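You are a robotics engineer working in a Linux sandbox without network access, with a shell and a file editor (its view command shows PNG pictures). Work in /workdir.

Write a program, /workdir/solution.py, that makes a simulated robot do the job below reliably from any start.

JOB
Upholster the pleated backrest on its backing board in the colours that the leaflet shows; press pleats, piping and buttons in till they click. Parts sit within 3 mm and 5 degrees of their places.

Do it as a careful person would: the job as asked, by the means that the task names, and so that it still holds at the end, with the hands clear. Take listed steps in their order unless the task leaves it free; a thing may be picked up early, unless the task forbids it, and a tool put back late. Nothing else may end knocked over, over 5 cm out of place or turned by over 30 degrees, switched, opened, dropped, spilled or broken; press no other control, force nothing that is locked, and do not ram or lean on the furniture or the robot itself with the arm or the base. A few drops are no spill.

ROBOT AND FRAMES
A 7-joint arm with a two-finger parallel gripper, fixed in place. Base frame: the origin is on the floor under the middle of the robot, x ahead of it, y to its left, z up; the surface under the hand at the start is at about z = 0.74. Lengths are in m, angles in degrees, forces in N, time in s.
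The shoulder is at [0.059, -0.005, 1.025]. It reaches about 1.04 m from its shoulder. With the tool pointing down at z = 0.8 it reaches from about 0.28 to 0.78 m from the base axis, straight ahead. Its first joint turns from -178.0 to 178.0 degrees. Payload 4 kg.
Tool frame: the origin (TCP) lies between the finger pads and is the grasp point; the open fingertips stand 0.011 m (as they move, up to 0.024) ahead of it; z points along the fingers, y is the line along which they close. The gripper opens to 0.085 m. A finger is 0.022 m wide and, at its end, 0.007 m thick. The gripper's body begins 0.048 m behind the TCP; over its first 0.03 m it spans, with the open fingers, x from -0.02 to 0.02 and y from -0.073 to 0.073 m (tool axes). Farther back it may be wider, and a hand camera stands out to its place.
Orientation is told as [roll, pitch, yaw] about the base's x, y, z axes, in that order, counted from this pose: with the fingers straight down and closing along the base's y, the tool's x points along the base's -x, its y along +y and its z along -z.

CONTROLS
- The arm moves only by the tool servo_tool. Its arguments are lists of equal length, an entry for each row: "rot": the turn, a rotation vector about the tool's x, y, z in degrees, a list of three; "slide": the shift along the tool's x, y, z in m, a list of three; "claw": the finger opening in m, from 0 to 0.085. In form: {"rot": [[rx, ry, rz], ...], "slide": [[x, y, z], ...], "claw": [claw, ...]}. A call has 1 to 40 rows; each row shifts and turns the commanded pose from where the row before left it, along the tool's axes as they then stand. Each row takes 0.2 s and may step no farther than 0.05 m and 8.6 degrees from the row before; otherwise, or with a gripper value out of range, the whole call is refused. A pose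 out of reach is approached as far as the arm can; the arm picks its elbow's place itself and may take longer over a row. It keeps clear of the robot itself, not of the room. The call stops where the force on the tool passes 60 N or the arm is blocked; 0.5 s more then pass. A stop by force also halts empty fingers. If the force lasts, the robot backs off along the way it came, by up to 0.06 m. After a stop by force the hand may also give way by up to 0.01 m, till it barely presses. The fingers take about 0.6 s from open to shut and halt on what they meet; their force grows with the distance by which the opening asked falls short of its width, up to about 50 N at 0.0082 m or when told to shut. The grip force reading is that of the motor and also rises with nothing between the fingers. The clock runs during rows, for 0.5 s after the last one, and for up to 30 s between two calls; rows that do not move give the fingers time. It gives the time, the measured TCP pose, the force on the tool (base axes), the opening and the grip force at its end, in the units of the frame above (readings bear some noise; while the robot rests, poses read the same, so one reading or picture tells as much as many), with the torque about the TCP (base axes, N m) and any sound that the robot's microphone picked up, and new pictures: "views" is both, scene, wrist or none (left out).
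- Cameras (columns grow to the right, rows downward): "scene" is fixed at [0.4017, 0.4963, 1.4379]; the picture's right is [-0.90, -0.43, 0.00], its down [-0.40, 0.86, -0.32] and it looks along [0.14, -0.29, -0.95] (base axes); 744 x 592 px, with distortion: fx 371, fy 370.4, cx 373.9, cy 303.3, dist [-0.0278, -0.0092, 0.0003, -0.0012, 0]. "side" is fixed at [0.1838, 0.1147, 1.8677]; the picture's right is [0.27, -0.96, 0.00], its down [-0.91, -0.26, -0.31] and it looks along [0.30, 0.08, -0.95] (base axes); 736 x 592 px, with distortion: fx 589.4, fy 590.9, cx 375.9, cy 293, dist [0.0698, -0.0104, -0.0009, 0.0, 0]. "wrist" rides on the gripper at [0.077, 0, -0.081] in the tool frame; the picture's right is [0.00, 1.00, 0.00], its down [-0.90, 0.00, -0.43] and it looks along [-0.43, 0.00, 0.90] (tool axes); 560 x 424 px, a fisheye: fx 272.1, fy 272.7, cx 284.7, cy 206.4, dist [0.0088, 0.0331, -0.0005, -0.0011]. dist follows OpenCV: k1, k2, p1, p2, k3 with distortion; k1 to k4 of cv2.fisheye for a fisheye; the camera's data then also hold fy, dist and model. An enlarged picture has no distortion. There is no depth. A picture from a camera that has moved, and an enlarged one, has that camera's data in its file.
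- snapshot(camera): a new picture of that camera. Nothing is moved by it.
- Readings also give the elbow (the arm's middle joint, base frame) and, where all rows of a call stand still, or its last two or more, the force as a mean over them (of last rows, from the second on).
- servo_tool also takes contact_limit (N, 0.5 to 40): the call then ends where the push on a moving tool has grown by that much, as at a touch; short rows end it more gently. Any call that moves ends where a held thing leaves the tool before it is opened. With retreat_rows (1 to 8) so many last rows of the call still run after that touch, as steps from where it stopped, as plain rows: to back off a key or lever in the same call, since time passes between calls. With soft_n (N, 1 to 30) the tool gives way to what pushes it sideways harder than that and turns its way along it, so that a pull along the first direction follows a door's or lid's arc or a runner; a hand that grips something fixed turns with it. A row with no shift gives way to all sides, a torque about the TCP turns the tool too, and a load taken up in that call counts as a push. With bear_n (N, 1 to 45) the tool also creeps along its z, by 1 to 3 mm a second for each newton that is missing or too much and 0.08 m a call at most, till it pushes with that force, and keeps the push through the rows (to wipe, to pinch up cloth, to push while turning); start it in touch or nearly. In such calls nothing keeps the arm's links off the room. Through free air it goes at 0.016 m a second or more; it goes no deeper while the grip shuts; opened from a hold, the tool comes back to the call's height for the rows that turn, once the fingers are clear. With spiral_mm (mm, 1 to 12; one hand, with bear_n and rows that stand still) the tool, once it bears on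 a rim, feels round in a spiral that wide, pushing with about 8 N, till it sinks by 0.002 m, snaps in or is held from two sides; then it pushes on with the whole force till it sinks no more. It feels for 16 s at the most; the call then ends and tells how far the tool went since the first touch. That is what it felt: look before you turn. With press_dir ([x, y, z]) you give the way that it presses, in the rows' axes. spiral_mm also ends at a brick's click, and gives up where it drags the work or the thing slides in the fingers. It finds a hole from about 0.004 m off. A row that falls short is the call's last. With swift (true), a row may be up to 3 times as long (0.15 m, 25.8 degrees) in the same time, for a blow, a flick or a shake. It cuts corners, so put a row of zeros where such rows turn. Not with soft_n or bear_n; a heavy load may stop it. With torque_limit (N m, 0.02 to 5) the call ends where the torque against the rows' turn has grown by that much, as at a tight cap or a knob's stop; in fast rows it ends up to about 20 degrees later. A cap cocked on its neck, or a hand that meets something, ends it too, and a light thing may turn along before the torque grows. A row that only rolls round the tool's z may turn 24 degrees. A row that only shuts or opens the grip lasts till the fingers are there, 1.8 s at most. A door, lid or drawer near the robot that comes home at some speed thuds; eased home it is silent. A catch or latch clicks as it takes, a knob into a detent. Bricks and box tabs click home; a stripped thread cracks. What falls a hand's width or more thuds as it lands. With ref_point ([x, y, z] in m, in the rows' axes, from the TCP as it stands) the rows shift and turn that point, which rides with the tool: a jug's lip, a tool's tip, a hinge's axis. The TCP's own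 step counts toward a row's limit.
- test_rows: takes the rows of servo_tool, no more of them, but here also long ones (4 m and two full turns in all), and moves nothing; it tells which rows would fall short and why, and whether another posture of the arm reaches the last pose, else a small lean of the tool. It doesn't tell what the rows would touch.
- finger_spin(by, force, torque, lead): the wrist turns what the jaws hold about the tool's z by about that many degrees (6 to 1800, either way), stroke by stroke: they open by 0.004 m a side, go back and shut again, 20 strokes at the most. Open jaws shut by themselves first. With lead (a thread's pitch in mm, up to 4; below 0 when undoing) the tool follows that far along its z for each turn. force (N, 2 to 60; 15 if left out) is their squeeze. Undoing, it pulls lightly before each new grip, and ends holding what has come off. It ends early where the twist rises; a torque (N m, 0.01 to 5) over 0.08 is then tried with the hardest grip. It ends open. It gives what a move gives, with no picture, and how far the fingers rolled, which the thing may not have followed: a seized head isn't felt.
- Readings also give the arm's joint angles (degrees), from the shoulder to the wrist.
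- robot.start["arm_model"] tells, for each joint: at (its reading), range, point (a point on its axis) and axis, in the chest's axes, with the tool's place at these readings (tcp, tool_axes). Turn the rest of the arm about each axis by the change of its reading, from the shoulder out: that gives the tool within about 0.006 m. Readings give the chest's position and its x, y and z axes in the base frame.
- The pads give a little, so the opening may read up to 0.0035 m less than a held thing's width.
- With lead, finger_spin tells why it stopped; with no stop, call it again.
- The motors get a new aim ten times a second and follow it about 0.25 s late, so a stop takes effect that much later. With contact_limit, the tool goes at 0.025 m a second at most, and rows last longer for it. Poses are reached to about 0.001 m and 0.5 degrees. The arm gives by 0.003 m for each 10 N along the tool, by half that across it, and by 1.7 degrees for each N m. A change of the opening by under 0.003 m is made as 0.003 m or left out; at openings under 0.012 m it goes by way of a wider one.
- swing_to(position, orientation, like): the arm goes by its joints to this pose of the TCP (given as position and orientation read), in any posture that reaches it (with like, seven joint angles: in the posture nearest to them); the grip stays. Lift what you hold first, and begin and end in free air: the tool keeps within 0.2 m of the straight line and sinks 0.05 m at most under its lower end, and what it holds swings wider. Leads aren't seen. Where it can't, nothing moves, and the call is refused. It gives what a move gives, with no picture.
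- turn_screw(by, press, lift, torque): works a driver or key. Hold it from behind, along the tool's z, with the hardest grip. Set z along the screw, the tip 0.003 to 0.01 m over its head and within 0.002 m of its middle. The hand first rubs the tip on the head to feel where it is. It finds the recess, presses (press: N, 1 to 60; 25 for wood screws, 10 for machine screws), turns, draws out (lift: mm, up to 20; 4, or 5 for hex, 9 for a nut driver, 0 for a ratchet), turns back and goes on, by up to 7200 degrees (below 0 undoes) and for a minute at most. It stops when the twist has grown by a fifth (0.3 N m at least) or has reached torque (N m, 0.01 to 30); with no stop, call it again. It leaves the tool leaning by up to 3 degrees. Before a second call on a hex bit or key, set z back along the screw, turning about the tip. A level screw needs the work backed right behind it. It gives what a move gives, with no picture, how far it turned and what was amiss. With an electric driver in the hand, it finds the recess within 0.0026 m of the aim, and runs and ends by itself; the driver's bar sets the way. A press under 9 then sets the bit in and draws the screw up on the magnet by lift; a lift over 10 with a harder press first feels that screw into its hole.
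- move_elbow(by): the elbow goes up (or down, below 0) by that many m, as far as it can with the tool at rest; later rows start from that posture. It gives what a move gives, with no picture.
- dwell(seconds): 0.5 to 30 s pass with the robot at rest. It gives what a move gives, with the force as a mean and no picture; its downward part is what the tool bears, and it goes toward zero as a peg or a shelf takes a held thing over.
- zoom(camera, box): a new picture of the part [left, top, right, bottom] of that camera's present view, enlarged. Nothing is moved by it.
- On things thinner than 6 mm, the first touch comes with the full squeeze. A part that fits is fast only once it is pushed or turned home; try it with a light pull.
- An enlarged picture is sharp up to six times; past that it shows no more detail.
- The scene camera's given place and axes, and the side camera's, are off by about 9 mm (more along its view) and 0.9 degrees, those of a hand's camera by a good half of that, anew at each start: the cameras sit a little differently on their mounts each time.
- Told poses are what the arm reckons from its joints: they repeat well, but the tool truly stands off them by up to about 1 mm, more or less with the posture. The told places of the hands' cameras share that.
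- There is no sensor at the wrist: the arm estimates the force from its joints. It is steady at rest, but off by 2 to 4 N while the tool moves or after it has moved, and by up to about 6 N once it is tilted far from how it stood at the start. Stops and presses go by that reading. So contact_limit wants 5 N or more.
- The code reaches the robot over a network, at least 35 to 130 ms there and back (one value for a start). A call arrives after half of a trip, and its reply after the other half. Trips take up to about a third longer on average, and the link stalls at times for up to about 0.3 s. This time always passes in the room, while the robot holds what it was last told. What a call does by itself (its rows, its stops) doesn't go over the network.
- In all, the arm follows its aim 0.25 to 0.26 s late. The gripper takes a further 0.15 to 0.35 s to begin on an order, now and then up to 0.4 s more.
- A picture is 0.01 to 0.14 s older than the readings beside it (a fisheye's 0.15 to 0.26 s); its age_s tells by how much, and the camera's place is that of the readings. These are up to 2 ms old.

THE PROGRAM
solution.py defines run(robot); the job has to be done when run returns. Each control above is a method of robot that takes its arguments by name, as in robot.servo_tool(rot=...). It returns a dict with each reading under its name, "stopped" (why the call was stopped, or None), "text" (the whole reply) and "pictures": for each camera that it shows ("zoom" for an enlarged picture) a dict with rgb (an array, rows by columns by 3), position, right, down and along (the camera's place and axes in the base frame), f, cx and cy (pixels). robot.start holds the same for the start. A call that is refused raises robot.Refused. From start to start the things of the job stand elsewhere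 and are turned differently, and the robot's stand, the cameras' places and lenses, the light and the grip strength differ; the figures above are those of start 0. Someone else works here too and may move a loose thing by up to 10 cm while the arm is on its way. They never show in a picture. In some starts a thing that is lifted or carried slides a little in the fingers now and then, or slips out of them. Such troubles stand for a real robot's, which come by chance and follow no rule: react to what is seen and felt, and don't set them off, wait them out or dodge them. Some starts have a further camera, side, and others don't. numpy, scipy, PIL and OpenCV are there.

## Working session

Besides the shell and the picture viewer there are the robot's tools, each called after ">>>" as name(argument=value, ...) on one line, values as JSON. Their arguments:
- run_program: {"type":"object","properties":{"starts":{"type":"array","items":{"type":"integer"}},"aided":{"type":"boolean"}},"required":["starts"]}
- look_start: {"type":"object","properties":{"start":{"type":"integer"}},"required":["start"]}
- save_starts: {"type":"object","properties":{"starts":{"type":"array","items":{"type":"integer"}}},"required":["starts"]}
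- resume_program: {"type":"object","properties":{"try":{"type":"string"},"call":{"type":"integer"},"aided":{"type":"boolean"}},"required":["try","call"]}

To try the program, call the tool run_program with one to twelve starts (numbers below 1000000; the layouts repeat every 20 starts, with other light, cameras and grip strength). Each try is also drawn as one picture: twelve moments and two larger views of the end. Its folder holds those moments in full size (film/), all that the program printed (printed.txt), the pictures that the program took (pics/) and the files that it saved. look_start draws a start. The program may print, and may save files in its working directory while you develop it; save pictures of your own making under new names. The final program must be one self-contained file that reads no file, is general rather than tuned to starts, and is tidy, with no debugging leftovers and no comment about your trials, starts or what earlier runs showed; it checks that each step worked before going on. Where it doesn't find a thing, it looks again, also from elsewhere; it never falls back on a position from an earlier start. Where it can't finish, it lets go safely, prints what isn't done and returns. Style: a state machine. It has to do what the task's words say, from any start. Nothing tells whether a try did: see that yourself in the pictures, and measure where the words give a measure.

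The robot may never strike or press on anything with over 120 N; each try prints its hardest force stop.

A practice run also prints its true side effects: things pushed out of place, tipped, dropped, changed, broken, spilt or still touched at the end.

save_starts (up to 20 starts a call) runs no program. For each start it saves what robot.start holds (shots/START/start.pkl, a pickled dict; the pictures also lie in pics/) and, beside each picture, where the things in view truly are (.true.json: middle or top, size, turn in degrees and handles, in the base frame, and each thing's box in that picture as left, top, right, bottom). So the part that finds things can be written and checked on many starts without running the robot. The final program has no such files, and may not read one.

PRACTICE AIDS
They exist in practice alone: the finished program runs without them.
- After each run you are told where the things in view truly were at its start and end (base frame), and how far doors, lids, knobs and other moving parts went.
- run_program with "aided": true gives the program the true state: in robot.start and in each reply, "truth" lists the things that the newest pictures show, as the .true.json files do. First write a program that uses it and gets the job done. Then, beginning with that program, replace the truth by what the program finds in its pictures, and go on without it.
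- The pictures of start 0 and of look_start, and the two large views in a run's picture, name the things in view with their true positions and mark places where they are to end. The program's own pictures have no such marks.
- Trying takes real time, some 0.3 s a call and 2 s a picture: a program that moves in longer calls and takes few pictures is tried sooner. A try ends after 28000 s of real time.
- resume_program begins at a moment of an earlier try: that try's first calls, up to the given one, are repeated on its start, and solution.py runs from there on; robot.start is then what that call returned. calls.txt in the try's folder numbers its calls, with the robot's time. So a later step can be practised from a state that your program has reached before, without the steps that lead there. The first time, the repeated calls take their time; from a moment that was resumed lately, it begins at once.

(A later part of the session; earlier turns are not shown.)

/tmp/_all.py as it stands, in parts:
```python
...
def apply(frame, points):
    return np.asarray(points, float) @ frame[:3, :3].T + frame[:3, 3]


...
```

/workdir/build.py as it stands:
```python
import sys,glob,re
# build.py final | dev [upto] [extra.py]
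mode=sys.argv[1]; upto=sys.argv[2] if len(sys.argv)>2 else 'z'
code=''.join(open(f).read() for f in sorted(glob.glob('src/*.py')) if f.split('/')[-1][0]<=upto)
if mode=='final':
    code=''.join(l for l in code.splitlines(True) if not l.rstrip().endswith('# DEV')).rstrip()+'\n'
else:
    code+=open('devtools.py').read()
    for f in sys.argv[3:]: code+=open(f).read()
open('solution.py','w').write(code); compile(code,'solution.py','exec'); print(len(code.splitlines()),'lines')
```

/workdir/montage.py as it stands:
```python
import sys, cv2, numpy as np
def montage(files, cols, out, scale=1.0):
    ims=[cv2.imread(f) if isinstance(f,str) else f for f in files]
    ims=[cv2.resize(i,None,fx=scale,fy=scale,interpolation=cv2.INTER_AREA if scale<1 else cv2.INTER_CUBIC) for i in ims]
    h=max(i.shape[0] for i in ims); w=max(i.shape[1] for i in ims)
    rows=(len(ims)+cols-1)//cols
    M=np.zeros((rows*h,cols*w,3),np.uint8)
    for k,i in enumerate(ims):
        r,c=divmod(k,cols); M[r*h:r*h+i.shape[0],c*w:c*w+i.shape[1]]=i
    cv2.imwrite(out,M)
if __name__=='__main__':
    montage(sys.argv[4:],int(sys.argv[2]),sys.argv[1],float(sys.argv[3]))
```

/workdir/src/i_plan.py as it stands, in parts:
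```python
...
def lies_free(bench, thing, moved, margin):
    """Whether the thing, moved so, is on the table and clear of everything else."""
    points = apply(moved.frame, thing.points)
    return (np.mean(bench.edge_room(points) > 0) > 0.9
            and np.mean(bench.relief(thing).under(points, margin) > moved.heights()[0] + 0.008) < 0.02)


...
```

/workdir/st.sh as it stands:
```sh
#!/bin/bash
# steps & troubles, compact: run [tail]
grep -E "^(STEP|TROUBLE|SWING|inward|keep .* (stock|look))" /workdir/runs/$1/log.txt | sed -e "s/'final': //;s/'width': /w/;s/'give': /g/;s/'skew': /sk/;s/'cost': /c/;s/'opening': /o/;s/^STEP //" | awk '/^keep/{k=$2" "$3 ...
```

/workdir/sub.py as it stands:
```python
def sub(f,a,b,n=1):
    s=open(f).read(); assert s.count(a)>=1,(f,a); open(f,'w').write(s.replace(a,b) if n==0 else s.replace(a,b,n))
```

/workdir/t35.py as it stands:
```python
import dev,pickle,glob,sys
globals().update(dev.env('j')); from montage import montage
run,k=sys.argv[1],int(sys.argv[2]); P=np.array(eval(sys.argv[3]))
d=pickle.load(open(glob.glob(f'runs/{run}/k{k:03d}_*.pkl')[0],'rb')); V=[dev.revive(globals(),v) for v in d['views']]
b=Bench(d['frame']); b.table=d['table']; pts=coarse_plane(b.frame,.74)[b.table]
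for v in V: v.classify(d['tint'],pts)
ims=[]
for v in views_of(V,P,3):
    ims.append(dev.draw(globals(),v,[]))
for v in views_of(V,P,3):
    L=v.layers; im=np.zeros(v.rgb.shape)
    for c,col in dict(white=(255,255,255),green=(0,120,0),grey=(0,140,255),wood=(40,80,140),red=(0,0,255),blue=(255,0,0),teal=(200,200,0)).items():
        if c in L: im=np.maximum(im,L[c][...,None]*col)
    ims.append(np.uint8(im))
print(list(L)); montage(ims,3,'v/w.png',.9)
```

```bash
cd /workdir && ./st.sh 038_start140 40; grep -E "^(refit bol|in hand bol)" runs/038_start140/log.txt | cut -c1-200; for r in 037_start153 037_start158 037_start159 037_start142; do echo "#### $r"; ./st.sh $r 60 | grep -B2 -A3 TROUBLE; done
```

```text
1 stock 1038.0
7 park bolster [0.436, 0.049, 0.76] {w0.042, g0.003, np.False_, sk0, c0.0001, o0.056} [0.0, 0.0, -1.0] @2 look 1057.3
inward 3 [0.015, 0.015, 0.0]
7 park bolster [0.364, 0.432, 0.759] {w0.042, g0.003, np.False_, sk0, c0.0001, o0.056} [0.0, 0.0, -1.0] @4 look 1101.0
7 park bolster [0.363, 0.432, 0.76] {w0.042, g0.003, np.False_, sk0, c0.0, o0.056} [0.0, 0.0, -1.0] @5 look 1121.6
7 park bolster [0.333, 0.41, 0.767] {w0.04, g0.0035, np.False_, sk0, c0.0007, o0.054} [0.377, -0.451, -0.809] @7 look 1153.9
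7 place bolster [0.381, 0.386, 0.76] {w0.05, g0.005, True, sk0, c0.0, o0.064} [0.0, 0.0, -1.0] @9 look 1182.8
6 place button [0.215, 0.449, 0.751] {w0.022, g0.0055, True, sk0, c0.9801, o0.036} [-0.354, 0.392, -0.849] @13 look 1226.2
inward 15 [0.075, -0.075, 0.0]
5 park button [0.234, 0.49, 0.752] {w0.022, g0.0055, False, sk0, c0.0, o0.036} [0.0, 0.0, -1.0] @17 look 1281.9
inward 15 [0.055, -0.075, 0.0]
5 place button [0.382, 0.381, 0.751] {w0.022, g0.0055, True, sk0, c0.0, o0.036} [-0.386, 0.53, -0.755] @19 look 1326.3
4 park button [0.292, 0.572, 0.75] {w0.006, g0.0025, False, sk0, c1.4233, o0.02} [0.167, -0.049, -0.985] @23 look 1372.3
inward 31 [0.04, -0.15, 0.0]
4 place button [0.386, 0.383, 0.751] {w0.022, g0.0055, True, sk0, c0.0016, o0.036} [-0.624, 0.202, -0.755] @25 look 1413.0
3 park button [0.414, 0.539, 0.752] {w0.006, g0.0025, False, sk-15, c1.9144, o0.026} [0.0, 0.0, -1.0] @29 look 1457.2
inward 1 [0.005, -0.005, 0.0]
3 place button [0.402, 0.361, 0.751] {w0.022, g0.0055, True, sk0, c0.0, o0.036} [-0.256, 0.604, -0.755] @31 look 1492.8
2 park button [0.4, 0.64, 0.752] {w0.022, g0.0055, False, sk0, c0.9034, o0.03} [0.169, -0.04, -0.985] @35 look 1534.7
inward 6 [0.015, -0.03, 0.0]
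2 place button [0.408, 0.359, 0.751] {w0.022, g0.0055, True, sk0, c0.0, o0.036} [-0.601, 0.262, -0.755] @37 look 1567.6
1 park button [0.476, 0.345, 0.751] {w0.012, g0.0015, False, sk0, c2.5, o0.026} [0.479, -0.438, -0.761] @41 look 1612.2
1 place button [0.428, 0.363, 0.751] {w0.022, g0.0055, True, sk0, c0.1344, o0.036} [-0.471, -0.167, -0.866] @43 look 1649.2
refit bolster [0.233, -0.606, 0.02] up [-0.001, -0.003, -1.0] z 0.7598 [[38.7073, 0.911], [41.9793, 0.8882]]
in hand bolster [[[0.0, -0.103, 0.033], [0.3, 0.1, -0.0], [10.6, 0.6]], [[-0.001, -0.17, 0.49], [0.7, 0.4, -0.0], [11.3, 0.6]]]
refit bolster [2.7, -15.3, -8.1] up [0.015, 0.03, 0.999] z 0.7593 [[1.0757, 0.3799], [-14.35, 0.0]]
refit bolster [-1.5, -0.5, 1.2] up [-0.001, -0.001, -1.0] z 0.7601 [[37.9689, 0.8924], [45.8034, 0.9372]]
in hand bolster [[[-0.004, -0.056, 0.2], [0.0, -0.3, 0.1], [14.3, 0.7]], [[0.0, -0.1, 1.1], [0.5, -0.1, 0.0], [14.8, 0.8]]]
refit bolster [-0.3, -3.0, -0.0] up [0.002, 0.813, -0.582] z 0.7674 [[9.6114, 0.5248], [35.5797, 0.9634]]
in hand bolster [[[-0.008, 0.257, -0.121], [2.2, 0.1, 0.2], [7.8, 0.5]], [[5.9, 0.3, 1.2], [3.8, 1.2, -0.1], [9.1, 0.6]]]
refit bolster [6.4, -6.4, 0.1] up [0.002, 0.0, 1.0] z 0.7601 [[22.75, 1.0], [26.65, 1.0]]
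in hand bolster [[[-0.009, 0.207, -0.147], [0.5, 0.2, 0.3], [9.1, 0.5]], [[-0.176, 0.269, 0.27], [0.8, 0.7, 0.2], [9.1, 0.5]]]
in hand bolster [[[0.0, -0.009, -0.021], [-0.1, 0.0, -0.0], [6.3, 0.4]], [[-2.4, -0.0, -1.3], [-0.4, -1.3, 0.0], [7.0, 0.4]]]
#### 037_start153
17 place pleat [0.545, -0.013, 0.758] {w0.046, g0.009, True, sk0, c0.4, o0.06} [0.0, 0.0, -1.0] @3 look 75.9
16 place pleat [0.556, -0.25, 0.758] {w0.046, g0.009, True, sk0, c0.0, o0.06} [0.0, 0.0, -1.0] @7 look 105.8
TROUBLE the pleat slipped out of the fingers
8 stock 138.9
TROUBLE the hand cannot get at a pleat
9 stock 189.6
TROUBLE the hand cannot get at a pleat
10 stock 241.6
16 push pleat [0.609, -0.181, 0.758] {} [0.242, -0.092, -0.966] @11 look 281.0
16 place pleat [0.575, -0.15, 0.758] {w0.046, g0.009, True, sk0, c0.65, o0.06} [-0.193, 0.173, -0.966] @12 look 305.0
--
11 place strip [0.113, -0.687, 0.762] {w0.013, g0.002, True, sk0, c0.0, o0.027} [0.0, 0.0, -1.0] @32 look 478.8
10 place strip [0.083, -0.718, 0.761] {w0.013, g0.002, True, sk0, c0.3183, o0.027} [0.0, 0.0, -1.0] @36 look 514.9
TROUBLE the strip slipped out of the fingers
37 stock 547.9
10 place strip [0.083, -0.718, 0.762] {w0.013, g0.002, True, sk0, c0.332, o0.027} [0.0, 0.0, -1.0] @38 look 585.5
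9 park strip [0.037, -0.803, 0.745] {w0.0328, g0.0035, False, sk-30, c4.1957, o0.0648} [0.368, -0.338, -0.866] @42 look 634.7
#### 037_start158
10 place strip [0.76, -0.077, 0.746] {w0.0328, g0.0035, True, sk0, c0.2238, o0.0468} [0.0, 0.0, -1.0] @31 look 327.2
9 place strip [0.865, 0.067, 0.746] {w0.0328, g0.0035, True, sk0, c0.7832, o0.0468} [0.208, 0.155, -0.966] @35 look 402.4
TROUBLE the fingers met something beside a strip
38 stock 485.8
9 settle strip [0.468, 0.236, 0.774] {} [-0.0, -0.0, -1.0] @39 look 520.9
8 place bolster [0.58, 0.167, 0.76] {w0.05, g0.005, True, sk0, c0.0, o0.064} [0.0, 0.0, -1.0] @41 look 543.6
--
1 park button [0.247, 0.758, 0.752] {w0.012, g0.0015, False, sk19.9333, c5.5639, o0.02} [0.147, 0.175, -0.974] @79 look 1162.0
inward 9 [0.045, -0.045, 0.0]
TROUBLE the button slipped out of the fingers
81 stock 1224.6
1 place button [0.298, 0.521, 0.751] {w0.022, g0.0055, True, sk0, c0.1344, o0.036} [0.441, -0.236, -0.866] @82 look 1250.1
#### 037_start159
2 place button [0.504, -0.19, 0.751] {w0.022, g0.0055, True, sk0, c0.0, o0.036} [-0.095, -0.649, -0.755] @71 look 896.5
1 park button [0.717, -0.091, 0.752] {w0.006, g0.0025, False, sk0, c2.3715, o0.014} [-0.105, -0.381, -0.919] @75 look 941.5
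TROUBLE the fingers met something on their way to a button
76 stock 980.6
1 park button [0.722, -0.089, 0.752] {w0.006, g0.0025, False, sk0, c2.2724, o0.014} [-0.135, -0.232, -0.963] @77 look 1001.5
inward 28 [-0.14, -0.02, 0.0]
#### 037_start142
10 place strip [0.844, 0.023, 0.764] {w0.013, g0.002, True, sk0, c0.3347, o0.027} [0.269, 0.113, -0.957] @31 look 374.8
9 park strip [0.876, -0.068, 0.746] {w0.0328, g0.0035, False, sk-30, c4.1684, o0.0588} [0.386, 0.317, -0.866] @35 look 429.7
TROUBLE the fingers did not close on the strip
36 stock 465.0
9 park strip [0.873, -0.063, 0.746] {w0.0328, g0.0035, True, sk0, c1.3447, o0.0468} [0.335, 0.371, -0.866] @37 look 502.7
9 place strip [0.303, 0.439, 0.746] {w0.0328, g0.0035, True, sk0, c0.3284, o0.0468} [0.0, 0.0, -1.0] @39 look 557.6
```

```bash
cd /workdir && export OMP_NUM_THREADS=1; cat t38.py | head -20; grep -E "^stock" runs/037_start153/log.txt | head -4 | cut -c1-420; ./st.sh 037_start153 60 | head -14; python3 t35.py 037_start153 8 "[0.58,-0.22,0.77]"
```

```text
# tight button: perturb and plan
import sys,time
from t24 import *
import mock
run,k=sys.argv[1],int(sys.argv[2])
st=pickle.load(open(glob.glob(f'runs/{run}/k001_survey.pkl')[0],'rb'))['start']
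class R: start=st
arm=Arm(R); rng=np.random.default_rng(0)
for n in range(int(sys.argv[3])):
    d,b=state(run,k)
    def P(t,s): return t.at(shift(rng.normal(0,s,3)*[1,1,0])@turn_about(t.centre,Z,rng.normal(0,1 if t.kind=='button' else .2))@t.frame)
    b.loose=[P(t,.0006) for t in b.loose]; b.stands=[P(t,.0006) for t in b.stands]
    place=Thing(*d['todo'][0][:3]); t0=time.time()
    try:
        a,part,first,plan=plan_step(b,arm,place,None); print(a,{k:round(float(v),4) for k,v in getattr(plan[0],'__dict__',{}).items() if k!='tool'},first[:3,2].round(2),round(time.time()-t0))
    except Trouble as e: print(e,round(time.time()-t0))
stock [['hw', [76, 411, 13], 1.0], ['rw', [-15, -408, -9], 0.64], ['bw', [-22, -315, 8], 1.0], ['bw', [-47, -233, 8], 1.0], ['pw', [-170, 161, 6], 1.0], ['pw', [-149, 324, 9], 0.98], ['pt', [75, 236, 6], 1.0], ['pt', [63, 322, 6], 1.0], ['pb', [-100, 395, 6], 1.0], ['sr', [71, -430, 10], 1.0], ['sr', [98, -522, -6], 1.0], ['sr', [-102, -386, 10], 0.89], ['sr', [71, -386, 10], 0.87], ['bb', [-75, 216, 0], 1.0], ['bb',
stock [['hw', [76, 412, 13], 1.0], ['rw', [-14, -408, -9], 0.74], ['bw', [-22, -315, 8], 1.0], ['bw', [-47, -232, 8], 0.99], ['pw', [-149, 325, 6], 0.99], ['pw', [-171, 160, 6], 0.98], ['pt', [63, 322, 6], 0.73], ['pt', [65, 275, 6], 0.72], ['sr', [71, -430, 10], 1.0], ['sr', [98, -523, -6], 1.0], ['sr', [-100, -385, 10], 1.0], ['sr', [71, -386, 10], 0.93], ['bb', [-75, 217, -1], 1.0], ['bb', [-26, 454, -1], 1.0], ['
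stock [['hw', [76, 411, 13], 1.0], ['rw', [-14, -408, -9], 0.75], ['bw', [-22, -315, 8], 1.0], ['bw', [-47, -232, 8], 0.98], ['pw', [-171, 161, 6], 1.0], ['pw', [-149, 325, 6], 0.93], ['pt', [65, 274, 6], 0.73], ['pt', [63, 321, 6], 0.73], ['sr', [98, -523, -6], 1.0], ['sr', [72, -386, 11], 0.96], ['sr', [71, -430, 10], 0.95], ['sr', [-100, -386, 10], 0.94], ['bb', [-75, 216, 0], 1.0], ['bb', [-26, 454, -1], 1.0], ['
stock [['hw', [76, 412, 13], 1.0], ['rw', [-15, -408, -9], 0.75], ['bw', [-22, -316, 8], 1.0], ['bw', [-47, -233, 8], 0.96], ['pw', [-171, 161, 6], 1.0], ['pw', [-149, 324, 6], 1.0], ['pt', [65, 274, 6], 0.73], ['pt', [63, 322, 6], 0.73], ['sr', [98, -522, -6], 1.0], ['sr', [71, -429, 10], 1.0], ['sr', [-99, -386, 10], 0.94], ['sr', [71, -386, 10], 0.94], ['bb', [-26, 454, -1], 1.0], ['bb', [-7, 210, 0], 1.0], ['bb',
2 stock 33.6
17 place pleat [0.545, -0.013, 0.758] {w0.046, g0.009, True, sk0, c0.4, o0.06} [0.0, 0.0, -1.0] @3 look 75.9
16 place pleat [0.556, -0.25, 0.758] {w0.046, g0.009, True, sk0, c0.0, o0.06} [0.0, 0.0, -1.0] @7 look 105.8
TROUBLE the pleat slipped out of the fingers
8 stock 138.9
TROUBLE the hand cannot get at a pleat
9 stock 189.6
TROUBLE the hand cannot get at a pleat
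10 stock 241.6
16 push pleat [0.609, -0.181, 0.758] {} [0.242, -0.092, -0.966] @11 look 281.0
16 place pleat [0.575, -0.15, 0.758] {w0.046, g0.009, True, sk0, c0.65, o0.06} [-0.193, 0.173, -0.966] @12 look 305.0
15 place pleat [0.576, -0.215, 0.758] {w0.046, g0.009, True, sk0, c0.1155, o0.06} [0.0, 0.0, -1.0] @16 look 335.5
14 place pleat [0.46, -0.029, 0.758] {w0.046, g0.009, True, sk0, c0.0, o0.06} [0.0, 0.0, -1.0] @20 look 366.2
inward 2 [0.01, -0.01, 0.0]
['green', 'wood', 'white', 'grey', 'dark', 'blue', 'teal', 'red', 'sight', 'laden']
```

View /workdir/v/w.png

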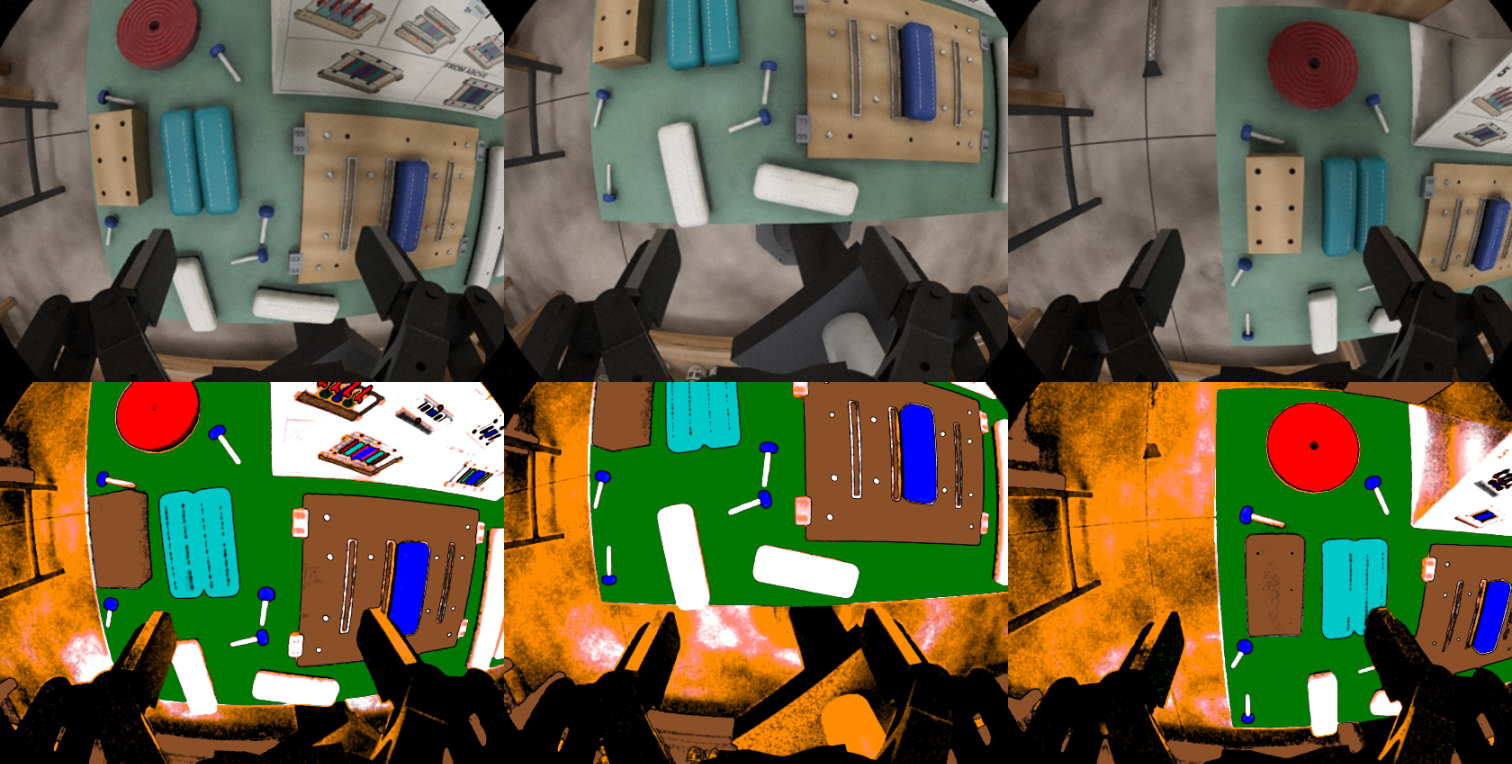

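```bash
cd /workdir && export OMP_NUM_THREADS=1; python3 t38.py 037_start153 8 4 2>&1 | grep -v "^options"; python3 - <<'E'
from sub import sub
sub('src/i_plan.py','''    """Whether the thing, moved so, is on the table and clear of everything else."""
    points = apply(moved.frame, thing.points)
''','''    """Whether the thing, moved so, is on the table and clear of everything else; with no margin it may brush by."""
    points = apply(moved.frame, thing.points - 0.0025 * np.sign(thing.points) * [1, 1, 0] * (not margin))
''')
E
echo after;  python3 t38.py 037_start153 8 6 2>&1 | grep -v "^options"
```

```text
the hand cannot get at a pleat 2
push {} [ 0.  0. -1.] 4
the hand cannot get at a pleat 1
push {} [ 0.  0. -1.] 3
after
push {} [ 0.  0. -1.] 4
push {} [ 0.  0. -1.] 4
push {} [ 0.  0. -1.] 3
push {} [ 0.  0. -1.] 3
push {} [ 0.  0. -1.] 2
push {} [ 0.24 -0.09 -0.97] 2
```

```bash
cd /workdir && export OMP_NUM_THREADS=1; (python3 t10.py 037_start140 037_start147 037_start154 037_start158 036_start121 036_start125 036_start126 033_start104 033_start108 > v/a.txt 2>&1 &); python3 t10.py 037_start159 037_start142 037_start153 037_start151 036_start129 036_start130 036_start136 036_start137 033_start112; sleep 15; cat v/a.txt
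```

```text
Still running in the background as job /tmp/bash_jobs.1000/17264f3abb98 (pid 10874).
```

```bash
cd /workdir; J=/tmp/bash_jobs.1000/17264f3abb98; cat $J/rc 2>/dev/null; cat $J/stdout $J/stderr; echo ---; cat v/a.txt; ps aux | grep t10 | head
```

```text
0
037_start159 63s  n=19 pleat[0.9 0.4 3.2]tilt0+1
037_start142 57s  n=19
037_start153 50s ra0.64 n=19
037_start151 52s  n=19 pleat[-0.8  0.4  3. ]tilt0+0
036_start129 55s  n=19
036_start130 64s  n=19 button[ 2.1 -3.6  6.1]tilt67+14
036_start136 59s  n=19
036_start137 68s ra0.70 n=19
033_start112 59s  n=19
037_start140 58s  n=19
037_start147 53s  n=19
037_start154 50s  n=19
037_start158 48s bu0.62 n=19 pleat[0.2 0.4 4.1]tilt0+11
036_start121 58s  n=19
036_start125 62s  n=19
036_start126 55s ra0.65 n=19
033_start104 62s  n=19
033_start108 62s  n=19 strip[ 1.4  0.5 -3.3]tilt96-12 strip[-0.7 -0.7 -2.3]tilt92-8
---
037_start140 58s  n=19
037_start147 53s  n=19
037_start154 50s  n=19
037_start158 48s bu0.62 n=19 pleat[0.2 0.4 4.1]tilt0+11
036_start121 58s  n=19
036_start125 62s  n=19
036_start126 55s ra0.65 n=19
033_start104 62s  n=19
033_start108 62s  n=19 strip[ 1.4  0.5 -3.3]tilt96-12 strip[-0.7 -0.7 -2.3]tilt92-8
agent    11032  0.0  0.0   4320  2672 ?        S    14:26   0:00 grep t10
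```

```bash
cd /workdir && cp -r src bak/src_039 && python3 build.py dev && df -h . | tail -1 && du -sh runs
```

```text
2245 lines
/dev/vda        252G   12G   70G  15% /
9.8G	runs
```

>>> run_program(starts=[141,143,144,145,146,148,149,150,152,155])

```text
start 141: the program ran to its end; ended at 1255 s after 618 calls; force stops 0; side effects: none; picture: runs/039_start141/film.png
truly, at the start (base frame, m): vinyl bolster middle [0.44, -0.443, 0.76], turned -90.0 degrees; vinyl bolster middle [0.445, -0.537, 0.76], turned -89.0 degrees; vinyl pleat middle [0.321, -0.187, 0.758], turned -15.0 degrees; vinyl pleat middle [0.553, 0.09, 0.758], turned -90.0 degrees; vinyl pleat middle [0.395, 0.176, 0.758], turned -90.0 degrees; vinyl pleat middle [0.57, 0.016, 0.758], turned -90.0 degrees; vinyl pleat middle [0.373, 0.102, 0.758], turned -86.0 degrees; tufting button middle [0.346, 0.22, 0.747], turned -105.0 degrees; tufting button middle [0.432, -0.007, 0.747], turned 141.0 degrees; tufting button middle [0.359, 0.009, 0.747], turned 126.0 degrees; tufting button middle [0.554, 0.134, 0.748], turned -22.0 degrees; tufting button middle [0.429, 0.237, 0.748], turned -163.0 degrees; tufting button middle [0.685, 0.237, 0.747], turned 118.0 degrees; piping strip middle [0.551, -0.722, 0.746], turned -101.0 degrees; piping strip middle [0.566, -0.606, 0.762], turned -90.0 degrees; piping strip middle [0.349, -0.724, 0.746], turned -49.0 degrees
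truly, at the end (base frame, m): vinyl bolster middle [0.593, -0.22, 0.772], turned 0.0 degrees; vinyl bolster middle [0.397, -0.221, 0.772], turned 180.0 degrees; vinyl pleat middle [0.495, -0.344, 0.77], turned -90.0 degrees; vinyl pleat middle [0.495, -0.282, 0.77], turned -90.0 degrees; vinyl pleat middle [0.495, -0.22, 0.77], turned -90.0 degrees; vinyl pleat middle [0.495, -0.158, 0.77], turned -90.0 degrees; vinyl pleat middle [0.495, -0.096, 0.77], turned -90.0 degrees; tufting button middle [0.593, -0.12, 0.774], turned -133.0 degrees; tufting button middle [0.593, -0.22, 0.774], turned -135.0 degrees; tufting button middle [0.397, -0.22, 0.774], turned 46.0 degrees; tufting button middle [0.397, -0.32, 0.774], turned 44.0 degrees; tufting button middle [0.593, -0.32, 0.774], turned 135.0 degrees; tufting button middle [0.397, -0.12, 0.774], turned 66.0 degrees; piping strip middle [0.495, -0.251, 0.769], turned -90.0 degrees; piping strip middle [0.495, -0.127, 0.769], turned 90.0 degrees; piping strip middle [0.495, -0.313, 0.769], turned 90.0 degrees
The leaflet shows: white, teal, blue, teal, white
Setback: the fingers did not close on the strip
Setback: the fingers did not close on the button
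The backrest is done.

start 143: the program ran to its end; ended at 1391 s after 635 calls; force stops 0; side effects: none; picture: runs/039_start143/film.png
truly, at the start (base frame, m): vinyl bolster middle [0.563, 0.144, 0.76], turned -44.0 degrees; vinyl bolster middle [0.649, 0.116, 0.76], turned -50.0 degrees; vinyl pleat middle [0.198, 0.412, 0.758], turned -40.0 degrees; vinyl pleat middle [0.264, 0.612, 0.758], turned -45.0 degrees; vinyl pleat middle [0.078, 0.542, 0.758], turned 136.0 degrees; vinyl pleat middle [0.335, 0.593, 0.758], turned -46.0 degrees; vinyl pleat middle [0.141, 0.474, 0.758], turned -32.0 degrees; tufting button middle [0.008, 0.548, 0.747], turned -73.0 degrees; tufting button middle [0.268, 0.704, 0.748], turned 116.0 degrees; tufting button middle [0.258, 0.79, 0.748], turned -87.0 degrees; tufting button middle [0.197, 0.784, 0.745], turned -177.0 degrees; tufting button middle [0.313, 0.488, 0.748], turned -139.0 degrees; tufting button middle [0.126, 0.644, 0.747], turned 178.0 degrees; piping strip middle [0.636, -0.008, 0.762], turned -45.0 degrees; piping strip middle [0.758, 0.113, 0.762], turned -45.0 degrees; piping strip middle [0.731, -0.047, 0.749], turned -45.0 degrees
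truly, at the end (base frame, m): vinyl bolster middle [0.505, 0.405, 0.772], turned 45.0 degrees; vinyl bolster middle [0.365, 0.267, 0.772], turned -135.0 degrees; vinyl pleat middle [0.347, 0.424, 0.77], turned -45.0 degrees; vinyl pleat middle [0.391, 0.38, 0.77], turned -45.0 degrees; vinyl pleat middle [0.435, 0.336, 0.77], turned 135.0 degrees; vinyl pleat middle [0.479, 0.292, 0.77], turned -45.0 degrees; vinyl pleat middle [0.523, 0.248, 0.77], turned -45.0 degrees; tufting button middle [0.504, 0.405, 0.774], turned -90.0 degrees; tufting button middle [0.436, 0.196, 0.774], turned 117.0 degrees; tufting button middle [0.575, 0.335, 0.774], turned -180.0 degrees; tufting button middle [0.295, 0.337, 0.774], turned -22.0 degrees; tufting button middle [0.433, 0.476, 0.774], turned 18.0 degrees; tufting button middle [0.366, 0.267, 0.774], turned 147.0 degrees; piping strip middle [0.369, 0.402, 0.769], turned -45.0 degrees; piping strip middle [0.413, 0.358, 0.769], turned -45.0 degrees; piping strip middle [0.457, 0.314, 0.769], turned -45.0 degrees
The leaflet shows: white, teal, blue, teal, white
Setback: the fingers did not close on the strip
The backrest is done.

start 144: the program ran to its end; ended at 1282 s after 593 calls; force stops 0; side effects: none; picture: runs/039_start144/film.png
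truly, at the start (base frame, m): vinyl bolster middle [0.452, -0.259, 0.76], turned -92.0 degrees; vinyl bolster middle [0.469, -0.34, 0.76], turned -91.0 degrees; vinyl pleat middle [0.314, 0.097, 0.758], turned 168.0 degrees; vinyl pleat middle [0.578, 0.297, 0.758], turned -107.0 degrees; vinyl pleat middle [0.395, 0.376, 0.758], turned -90.0 degrees; vinyl pleat middle [0.57, 0.216, 0.758], turned -90.0 degrees; vinyl pleat middle [0.365, 0.303, 0.758], turned -85.0 degrees; tufting button middle [0.552, 0.462, 0.746], turned 87.0 degrees; tufting button middle [0.468, 0.427, 0.747], turned 137.0 degrees; tufting button middle [0.651, 0.382, 0.747], turned -61.0 degrees; tufting button middle [0.404, 0.245, 0.747], turned 120.0 degrees; tufting button middle [0.421, 0.186, 0.748], turned 123.0 degrees; tufting button middle [0.623, 0.176, 0.75], turned 108.0 degrees; piping strip middle [0.394, -0.548, 0.746], turned -104.0 degrees; piping strip middle [0.566, -0.406, 0.762], turned -90.0 degrees; piping strip middle [0.611, -0.537, 0.746], turned -89.0 degrees
truly, at the end (base frame, m): vinyl bolster middle [0.397, -0.021, 0.772], turned -180.0 degrees; vinyl bolster middle [0.593, -0.021, 0.772], turned 180.0 degrees; vinyl pleat middle [0.495, -0.144, 0.77], turned 90.0 degrees; vinyl pleat middle [0.495, -0.082, 0.77], turned -90.0 degrees; vinyl pleat middle [0.495, -0.02, 0.77], turned -90.0 degrees; vinyl pleat middle [0.495, 0.042, 0.77], turned -90.0 degrees; vinyl pleat middle [0.495, 0.104, 0.77], turned -90.0 degrees; tufting button middle [0.397, -0.02, 0.774], turned 69.0 degrees; tufting button middle [0.593, -0.02, 0.774], turned 115.0 degrees; tufting button middle [0.397, -0.12, 0.774], turned -106.0 degrees; tufting button middle [0.593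, 0.08, 0.774], turned 89.0 degrees; tufting button middle [0.593, -0.12, 0.774], turned 107.0 degrees; tufting button middle [0.397, 0.08, 0.774], turned 54.0 degrees; piping strip middle [0.495, 0.011, 0.769], turned -90.0 degrees; piping strip middle [0.495, 0.073, 0.769], turned -90.0 degrees; piping strip middle [0.495, -0.051, 0.769], turned -90.0 degrees
The leaflet shows: white, teal, blue, teal, white
Setback: the strip slipped out of the fingers
Setback: the button slipped out of the fingers
The backrest is done.

start 145: the program ran to its end; ended at 982 s after 492 calls; force stops 0; side effects: none; picture: runs/039_start145/film.png
truly, at the start (base frame, m): vinyl bolster middle [0.449, -0.245, 0.76], turned -87.0 degrees; vinyl bolster middle [0.463, -0.321, 0.76], turned -90.0 degrees; vinyl pleat middle [0.373, 0.221, 0.758], turned -98.0 degrees; vinyl pleat middle [0.591, 0.29, 0.758], turned -92.0 degrees; vinyl pleat middle [0.395, 0.376, 0.758], turned -90.0 degrees; vinyl pleat middle [0.57, 0.216, 0.758], turned -90.0 degrees; vinyl pleat middle [0.395, 0.296, 0.758], turned -90.0 degrees; tufting button middle [0.525, 0.448, 0.747], turned 42.0 degrees; tufting button middle [0.3, 0.372, 0.747], turned 112.0 degrees; tufting button middle [0.569, 0.371, 0.772], turned 43.0 degrees; tufting button middle [0.492, 0.161, 0.753], turned 61.0 degrees; tufting button middle [0.383, 0.432, 0.747], turned 171.0 degrees; tufting button middle [0.656, 0.375, 0.748], turned 72.0 degrees; piping strip middle [0.679, -0.398, 0.746], turned -7.0 degrees; piping strip middle [0.388, -0.51, 0.746], turned -78.0 degrees; piping strip middle [0.605, -0.534, 0.746], turned 94.0 degrees
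truly, at the end (base frame, m): vinyl bolster middle [0.397, -0.021, 0.772], turned 0.0 degrees; vinyl bolster middle [0.593, -0.021, 0.772], turned -180.0 degrees; vinyl pleat middle [0.495, -0.144, 0.77], turned -90.0 degrees; vinyl pleat middle [0.495, -0.082, 0.77], turned -90.0 degrees; vinyl pleat middle [0.495, -0.02, 0.77], turned -90.0 degrees; vinyl pleat middle [0.495, 0.042, 0.77], turned -90.0 degrees; vinyl pleat middle [0.495, 0.104, 0.77], turned -90.0 degrees; tufting button middle [0.397, 0.08, 0.774], turned -65.0 degrees; tufting button middle [0.397, -0.02, 0.774], turned 95.0 degrees; tufting button middle [0.593, 0.08, 0.774], turned 45.0 degrees; tufting button middle [0.593, -0.12, 0.774], turned -105.0 degrees; tufting button middle [0.593, -0.02, 0.774], turned 105.0 degrees; tufting button middle [0.397, -0.12, 0.774], turned -102.0 degrees; piping strip middle [0.495, 0.011, 0.769], turned -90.0 degrees; piping strip middle [0.495, -0.051, 0.769], turned -90.0 degrees; piping strip middle [0.495, -0.113, 0.769], turned 90.0 degrees
The leaflet shows: white, teal, blue, teal, white
The backrest is done.

start 146: the program ran to its end; ended at 1211 s after 539 calls; force stops 0; side effects: none; picture: runs/039_start146/film.png
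truly, at the start (base frame, m): vinyl bolster middle [0.511, -0.31, 0.76], turned -87.0 degrees; vinyl bolster middle [0.516, -0.387, 0.76], turned -89.0 degrees; vinyl pleat middle [0.425, 0.159, 0.758], turned -75.0 degrees; vinyl pleat middle [0.623, 0.256, 0.758], turned -86.0 degrees; vinyl pleat middle [0.429, 0.318, 0.758], turned -92.0 degrees; vinyl pleat middle [0.616, 0.146, 0.758], turned -93.0 degrees; vinyl pleat middle [0.445, 0.246, 0.758], turned -90.0 degrees; tufting button middle [0.587, 0.39, 0.747], turned 125.0 degrees; tufting button middle [0.741, 0.183, 0.747], turned 151.0 degrees; tufting button middle [0.66, 0.391, 0.747], turned 34.0 degrees; tufting button middle [0.456, 0.404, 0.746], turned 24.0 degrees; tufting button middle [0.71, 0.381, 0.748], turned -161.0 degrees; tufting button middle [0.543, 0.373, 0.747], turned 121.0 degrees; piping strip middle [0.444, -0.456, 0.762], turned -90.0 degrees; piping strip middle [0.616, -0.456, 0.762], turned -90.0 degrees; piping strip middle [0.582, -0.523, 0.756], turned -93.0 degrees
truly, at the end (base frame, m): vinyl bolster middle [0.643, -0.071, 0.772], turned 0.0 degrees; vinyl bolster middle [0.447, -0.07, 0.772], turned 180.0 degrees; vinyl pleat middle [0.545, -0.194, 0.77], turned -90.0 degrees; vinyl pleat middle [0.545, -0.132, 0.77], turned -90.0 degrees; vinyl pleat middle [0.545, -0.07, 0.77], turned -90.0 degrees; vinyl pleat middle [0.545, -0.008, 0.77], turned -90.0 degrees; vinyl pleat middle [0.545, 0.054, 0.77], turned -90.0 degrees; tufting button middle [0.447, -0.07, 0.774], turned 84.0 degrees; tufting button middle [0.643, -0.17, 0.774], turned -134.0 degrees; tufting button middle [0.447, -0.17, 0.774], turned -105.0 degrees; tufting button middle [0.643, 0.03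, 0.774], turned 105.0 degrees; tufting button middle [0.643, -0.07, 0.774], turned 67.0 degrees; tufting button middle [0.447, 0.03, 0.774], turned -80.0 degrees; piping strip middle [0.545, 0.023, 0.769], turned -90.0 degrees; piping strip middle [0.545, -0.039, 0.769], turned -90.0 degrees; piping strip middle [0.545, -0.101, 0.769], turned -90.0 degrees
The leaflet shows: white, teal, blue, teal, white
Setback: the bolster slipped out of the fingers
The backrest is done.

start 148: the program ran to its end; ended at 1177 s after 569 calls; force stops 0; side effects: none; picture: runs/039_start148/film.png
truly, at the start (base frame, m): vinyl bolster middle [0.466, -0.442, 0.76], turned -90.0 degrees; vinyl bolster middle [0.455, -0.549, 0.76], turned -89.0 degrees; vinyl pleat middle [0.392, 0.011, 0.758], turned -108.0 degrees; vinyl pleat middle [0.601, 0.103, 0.758], turned -98.0 degrees; vinyl pleat middle [0.383, 0.17, 0.758], turned -88.0 degrees; vinyl pleat middle [0.57, 0.016, 0.758], turned -90.0 degrees; vinyl pleat middle [0.406, 0.101, 0.758], turned -86.0 degrees; tufting button middle [0.347, 0.238, 0.747], turned 145.0 degrees; tufting button middle [0.665, 0.235, 0.747], turned -138.0 degrees; tufting button middle [0.608, 0.243, 0.747], turned 51.0 degrees; tufting button middle [0.524, -0.04, 0.748], turned -172.0 degrees; tufting button middle [0.496, 0.184, 0.748], turned -75.0 degrees; tufting button middle [0.685, 0.019, 0.747], turned -55.0 degrees; piping strip middle [0.394, -0.606, 0.762], turned -90.0 degrees; piping strip middle [0.659, -0.546, 0.749], turned 0.0 degrees; piping strip middle [0.361, -0.711, 0.748], turned -90.0 degrees
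truly, at the end (base frame, m): vinyl bolster middle [0.593, -0.22, 0.772], turned 180.0 degrees; vinyl bolster middle [0.397, -0.22, 0.772], turned 0.0 degrees; vinyl pleat middle [0.495, -0.344, 0.77], turned -90.0 degrees; vinyl pleat middle [0.495, -0.282, 0.77], turned -90.0 degrees; vinyl pleat middle [0.495, -0.22, 0.77], turned -90.0 degrees; vinyl pleat middle [0.495, -0.158, 0.77], turned -90.0 degrees; vinyl pleat middle [0.495, -0.096, 0.77], turned -90.0 degrees; tufting button middle [0.593, -0.32, 0.774], turned 104.0 degrees; tufting button middle [0.593, -0.12, 0.774], turned -132.0 degrees; tufting button middle [0.397, -0.22, 0.774], turned -108.0 degrees; tufting button middle [0.593, -0.22, 0.774], turned 160.0 degrees; tufting button middle [0.397, -0.32, 0.774], turned 40.0 degrees; tufting button middle [0.397, -0.12, 0.774], turned -105.0 degrees; piping strip middle [0.495, -0.127, 0.769], turned -90.0 degrees; piping strip middle [0.495, -0.313, 0.769], turned 90.0 degrees; piping strip middle [0.495, -0.251, 0.769], turned 90.0 degrees
The leaflet shows: white, teal, blue, teal, white
The backrest is done.

start 149: the program ran to its end; ended at 1188 s after 570 calls; force stops 0; side effects: none; picture: runs/039_start149/film.png
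truly, at the start (base frame, m): vinyl bolster middle [0.479, -0.151, 0.76], turned -86.0 degrees; vinyl bolster middle [0.507, -0.23, 0.76], turned -89.0 degrees; vinyl pleat middle [0.365, 0.274, 0.758], turned 113.0 degrees; vinyl pleat middle [0.557, 0.419, 0.758], turned -86.0 degrees; vinyl pleat middle [0.377, 0.473, 0.758], turned -89.0 degrees; vinyl pleat middle [0.573, 0.344, 0.758], turned -94.0 degrees; vinyl pleat middle [0.392, 0.369, 0.758], turned -92.0 degrees; tufting button middle [0.521, 0.546, 0.747], turned 156.0 degrees; tufting button middle [0.546, 0.276, 0.747], turned 97.0 degrees; tufting button middle [0.664, 0.488, 0.748], turned 75.0 degrees; tufting button middle [0.323, 0.525, 0.748], turned -19.0 degrees; tufting button middle [0.586, 0.538, 0.747], turned 53.0 degrees; tufting button middle [0.483, 0.259, 0.747], turned 117.0 degrees; piping strip middle [0.394, -0.306, 0.762], turned -90.0 degrees; piping strip middle [0.566, -0.306, 0.762], turned -90.0 degrees; piping strip middle [0.389, -0.412, 0.746], turned 77.0 degrees
truly, at the end (base frame, m): vinyl bolster middle [0.397, 0.08, 0.772], turned 0.0 degrees; vinyl bolster middle [0.593, 0.08, 0.772], turned 180.0 degrees; vinyl pleat middle [0.495, -0.044, 0.77], turned 90.0 degrees; vinyl pleat middle [0.495, 0.018, 0.77], turned -90.0 degrees; vinyl pleat middle [0.495, 0.08, 0.77], turned -90.0 degrees; vinyl pleat middle [0.495, 0.142, 0.77], turned -90.0 degrees; vinyl pleat middle [0.495, 0.204, 0.77], turned -90.0 degrees; tufting button middle [0.397, 0.08, 0.774], turned 83.0 degrees; tufting button middle [0.593, 0.08, 0.774], turned -135.0 degrees; tufting button middle [0.397, 0.18, 0.774], turned 106.0 degrees; tufting button middle [0.593, 0.18, 0.774],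 turned 15.0 degrees; tufting button middle [0.397, -0.02, 0.774], turned -70.0 degrees; tufting button middle [0.593, -0.02, 0.774], turned -106.0 degrees; piping strip middle [0.495, 0.111, 0.769], turned -90.0 degrees; piping strip middle [0.495, 0.173, 0.769], turned -90.0 degrees; piping strip middle [0.495, 0.049, 0.769], turned 90.0 degrees
The leaflet shows: white, teal, blue, teal, white
Setback: the bolster slipped out of the fingers
The backrest is done.

start 150: the program ran to its end; ended at 1294 s after 640 calls; force stops 0; side effects: none; picture: runs/039_start150/film.png
truly, at the start (base frame, m): vinyl bolster middle [0.514, -0.392, 0.76], turned 80.0 degrees; vinyl bolster middle [0.55, -0.492, 0.76], turned -88.0 degrees; vinyl pleat middle [0.458, 0.076, 0.758], turned -97.0 degrees; vinyl pleat middle [0.633, 0.167, 0.758], turned -90.0 degrees; vinyl pleat middle [0.416, 0.216, 0.758], turned -89.0 degrees; vinyl pleat middle [0.629, 0.087, 0.758], turned -91.0 degrees; vinyl pleat middle [0.445, 0.146, 0.758], turned -90.0 degrees; tufting button middle [0.417, 0.286, 0.748], turned -106.0 degrees; tufting button middle [0.488, 0.298, 0.747], turned 107.0 degrees; tufting button middle [0.665, 0.262, 0.772], turned -90.0 degrees; tufting button middle [0.318, -0.069, 0.742], turned -173.0 degrees; tufting button middle [0.416, 0.001, 0.754], turned 132.0 degrees; tufting button middle [0.646, 0.302, 0.747], turned 168.0 degrees; piping strip middle [0.491, -0.674, 0.746], turned 89.0 degrees; piping strip middle [0.616, -0.556, 0.762], turned -90.0 degrees; piping strip middle [0.357, -0.654, 0.746], turned -153.0 degrees
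truly, at the end (base frame, m): vinyl bolster middle [0.643, -0.17, 0.772], turned 0.0 degrees; vinyl bolster middle [0.447, -0.17, 0.772], turned 0.0 degrees; vinyl pleat middle [0.545, -0.294, 0.77], turned -90.0 degrees; vinyl pleat middle [0.545, -0.232, 0.77], turned -90.0 degrees; vinyl pleat middle [0.545, -0.17, 0.77], turned -90.0 degrees; vinyl pleat middle [0.545, -0.108, 0.77], turned -90.0 degrees; vinyl pleat middle [0.545, -0.046, 0.77], turned -90.0 degrees; tufting button middle [0.643, -0.17, 0.774], turned 150.0 degrees; tufting button middle [0.447, -0.07, 0.774], turned 72.0 degrees; tufting button middle [0.643, -0.07, 0.774], turned -106.0 degrees; tufting button middle [0.447, -0.17, 0.774], turned -134.0 degrees; tufting button middle [0.643, -0.27, 0.774], turned -91.0 degrees; tufting button middle [0.447, -0.27, 0.774], turned -157.0 degrees; piping strip middle [0.545, -0.201, 0.769], turned 90.0 degrees; piping strip middle [0.545, -0.139, 0.769], turned -90.0 degrees; piping strip middle [0.545, -0.077, 0.769], turned 90.0 degrees
The leaflet shows: white, teal, blue, teal, white
Setback: the fingers met something on their way to a pleat
The backrest is done.

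start 152: the program ran to its end; ended at 1078 s after 529 calls; force stops 0; side effects: none; picture: runs/039_start152/film.png
truly, at the start (base frame, m): vinyl bolster middle [0.499, -0.2, 0.76], turned -89.0 degrees; vinyl bolster middle [0.491, -0.29, 0.76], turned 88.0 degrees; vinyl pleat middle [0.393, 0.21, 0.758], turned -179.0 degrees; vinyl pleat middle [0.649, 0.337, 0.758], turned -84.0 degrees; vinyl pleat middle [0.471, 0.44, 0.758], turned -105.0 degrees; vinyl pleat middle [0.62, 0.266, 0.758], turned -90.0 degrees; vinyl pleat middle [0.478, 0.34, 0.758], turned -82.0 degrees; tufting button middle [0.787, 0.482, 0.747], turned 58.0 degrees; tufting button middle [0.658, 0.213, 0.747], turned 22.0 degrees; tufting button middle [0.634, 0.391, 0.747], turned 132.0 degrees; tufting button middle [0.575, 0.422, 0.772], turned -90.0 degrees; tufting button middle [0.363, 0.495, 0.748], turned 109.0 degrees; tufting button middle [0.535, 0.192, 0.754], turned 37.0 degrees; piping strip middle [0.444, -0.356, 0.762], turned -90.0 degrees; piping strip middle [0.704, -0.322, 0.746], turned -152.0 degrees; piping strip middle [0.667, -0.478, 0.746], turned 125.0 degrees
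truly, at the end (base frame, m): vinyl bolster middle [0.447, 0.03, 0.772], turned 0.0 degrees; vinyl bolster middle [0.643, 0.03, 0.772], turned 0.0 degrees; vinyl pleat middle [0.545, -0.094, 0.77], turned 90.0 degrees; vinyl pleat middle [0.545, -0.032, 0.77], turned -90.0 degrees; vinyl pleat middle [0.545, 0.03, 0.77], turned -90.0 degrees; vinyl pleat middle [0.545, 0.092, 0.77], turned -90.0 degrees; vinyl pleat middle [0.545, 0.154, 0.77], turned -90.0 degrees; tufting button middle [0.643, 0.03, 0.774], turned -62.0 degrees; tufting button middle [0.447, 0.03, 0.774], turned -79.0 degrees; tufting button middle [0.447, -0.07, 0.774], turned -107.0 degrees; tufting button middle [0.643, 0.13, 0.774], turned -107.0 degrees; tufting button middle [0.447, 0.13, 0.774], turned 122.0 degrees; tufting button middle [0.643, -0.07, 0.774], turned -19.0 degrees; piping strip middle [0.545, 0.123, 0.769], turned -90.0 degrees; piping strip middle [0.545, -0.063, 0.769], turned -90.0 degrees; piping strip middle [0.545, -0.001, 0.769], turned 90.0 degrees
The leaflet shows: white, teal, blue, teal, white
Setback: the fingers met something on their way to a pleat
The backrest is done.

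start 155: the program ran to its end; ended at 1152 s after 536 calls; force stops 0; side effects: none; picture: runs/039_start155/film.png
truly, at the start (base frame, m): vinyl bolster middle [0.554, -0.24, 0.76], turned -89.0 degrees; vinyl bolster middle [0.603, -0.335, 0.76], turned -87.0 degrees; vinyl pleat middle [0.417, 0.168, 0.758], turned 169.0 degrees; vinyl pleat middle [0.684, 0.285, 0.758], turned -87.0 degrees; vinyl pleat middle [0.522, 0.372, 0.758], turned 91.0 degrees; vinyl pleat middle [0.67, 0.216, 0.758], turned -90.0 degrees; vinyl pleat middle [0.502, 0.308, 0.758], turned -90.0 degrees; tufting button middle [0.535, 0.23, 0.747], turned 119.0 degrees; tufting button middle [0.493, 0.435, 0.747], turned -153.0 degrees; tufting button middle [0.561, 0.44, 0.747], turned 54.0 degrees; tufting button middle [0.547, 0.16, 0.748], turned 167.0 degrees; tufting button middle [0.796, 0.433, 0.747], turned 45.0 degrees; tufting button middle [0.619, 0.345, 0.747], turned -124.0 degrees; piping strip middle [0.528, -0.509, 0.746], turned 64.0 degrees; piping strip middle [0.716, -0.53, 0.746], turned 87.0 degrees; piping strip middle [0.404, -0.477, 0.748], turned -166.0 degrees
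truly, at the end (base frame, m): vinyl bolster middle [0.497, -0.02, 0.772], turned 0.0 degrees; vinyl bolster middle [0.693, -0.02, 0.772], turned -180.0 degrees; vinyl pleat middle [0.595, -0.144, 0.77], turned 90.0 degrees; vinyl pleat middle [0.595, -0.082, 0.77], turned -90.0 degrees; vinyl pleat middle [0.595, -0.02, 0.77], turned 90.0 degrees; vinyl pleat middle [0.595, 0.042, 0.77], turned -90.0 degrees; vinyl pleat middle [0.595, 0.104, 0.77], turned -90.0 degrees; tufting button middle [0.693, -0.02, 0.774], turned -116.0 degrees; tufting button middle [0.693, -0.12, 0.774], turned -135.0 degrees; tufting button middle [0.693, 0.08, 0.774], turned 114.0 degrees; tufting button middle [0.497, -0.02, 0.774], turned -130.0 degrees; tufting button middle [0.497, 0.08, 0.774], turned -75.0 degrees; tufting button middle [0.497, -0.12, 0.774], turned -105.0 degrees; piping strip middle [0.595, 0.011, 0.769], turned 90.0 degrees; piping strip middle [0.595, -0.113, 0.769], turned 90.0 degrees; piping strip middle [0.595, -0.051, 0.769], turned 90.0 degrees
The leaflet shows: white, teal, blue, teal, white
The backrest is done.
```

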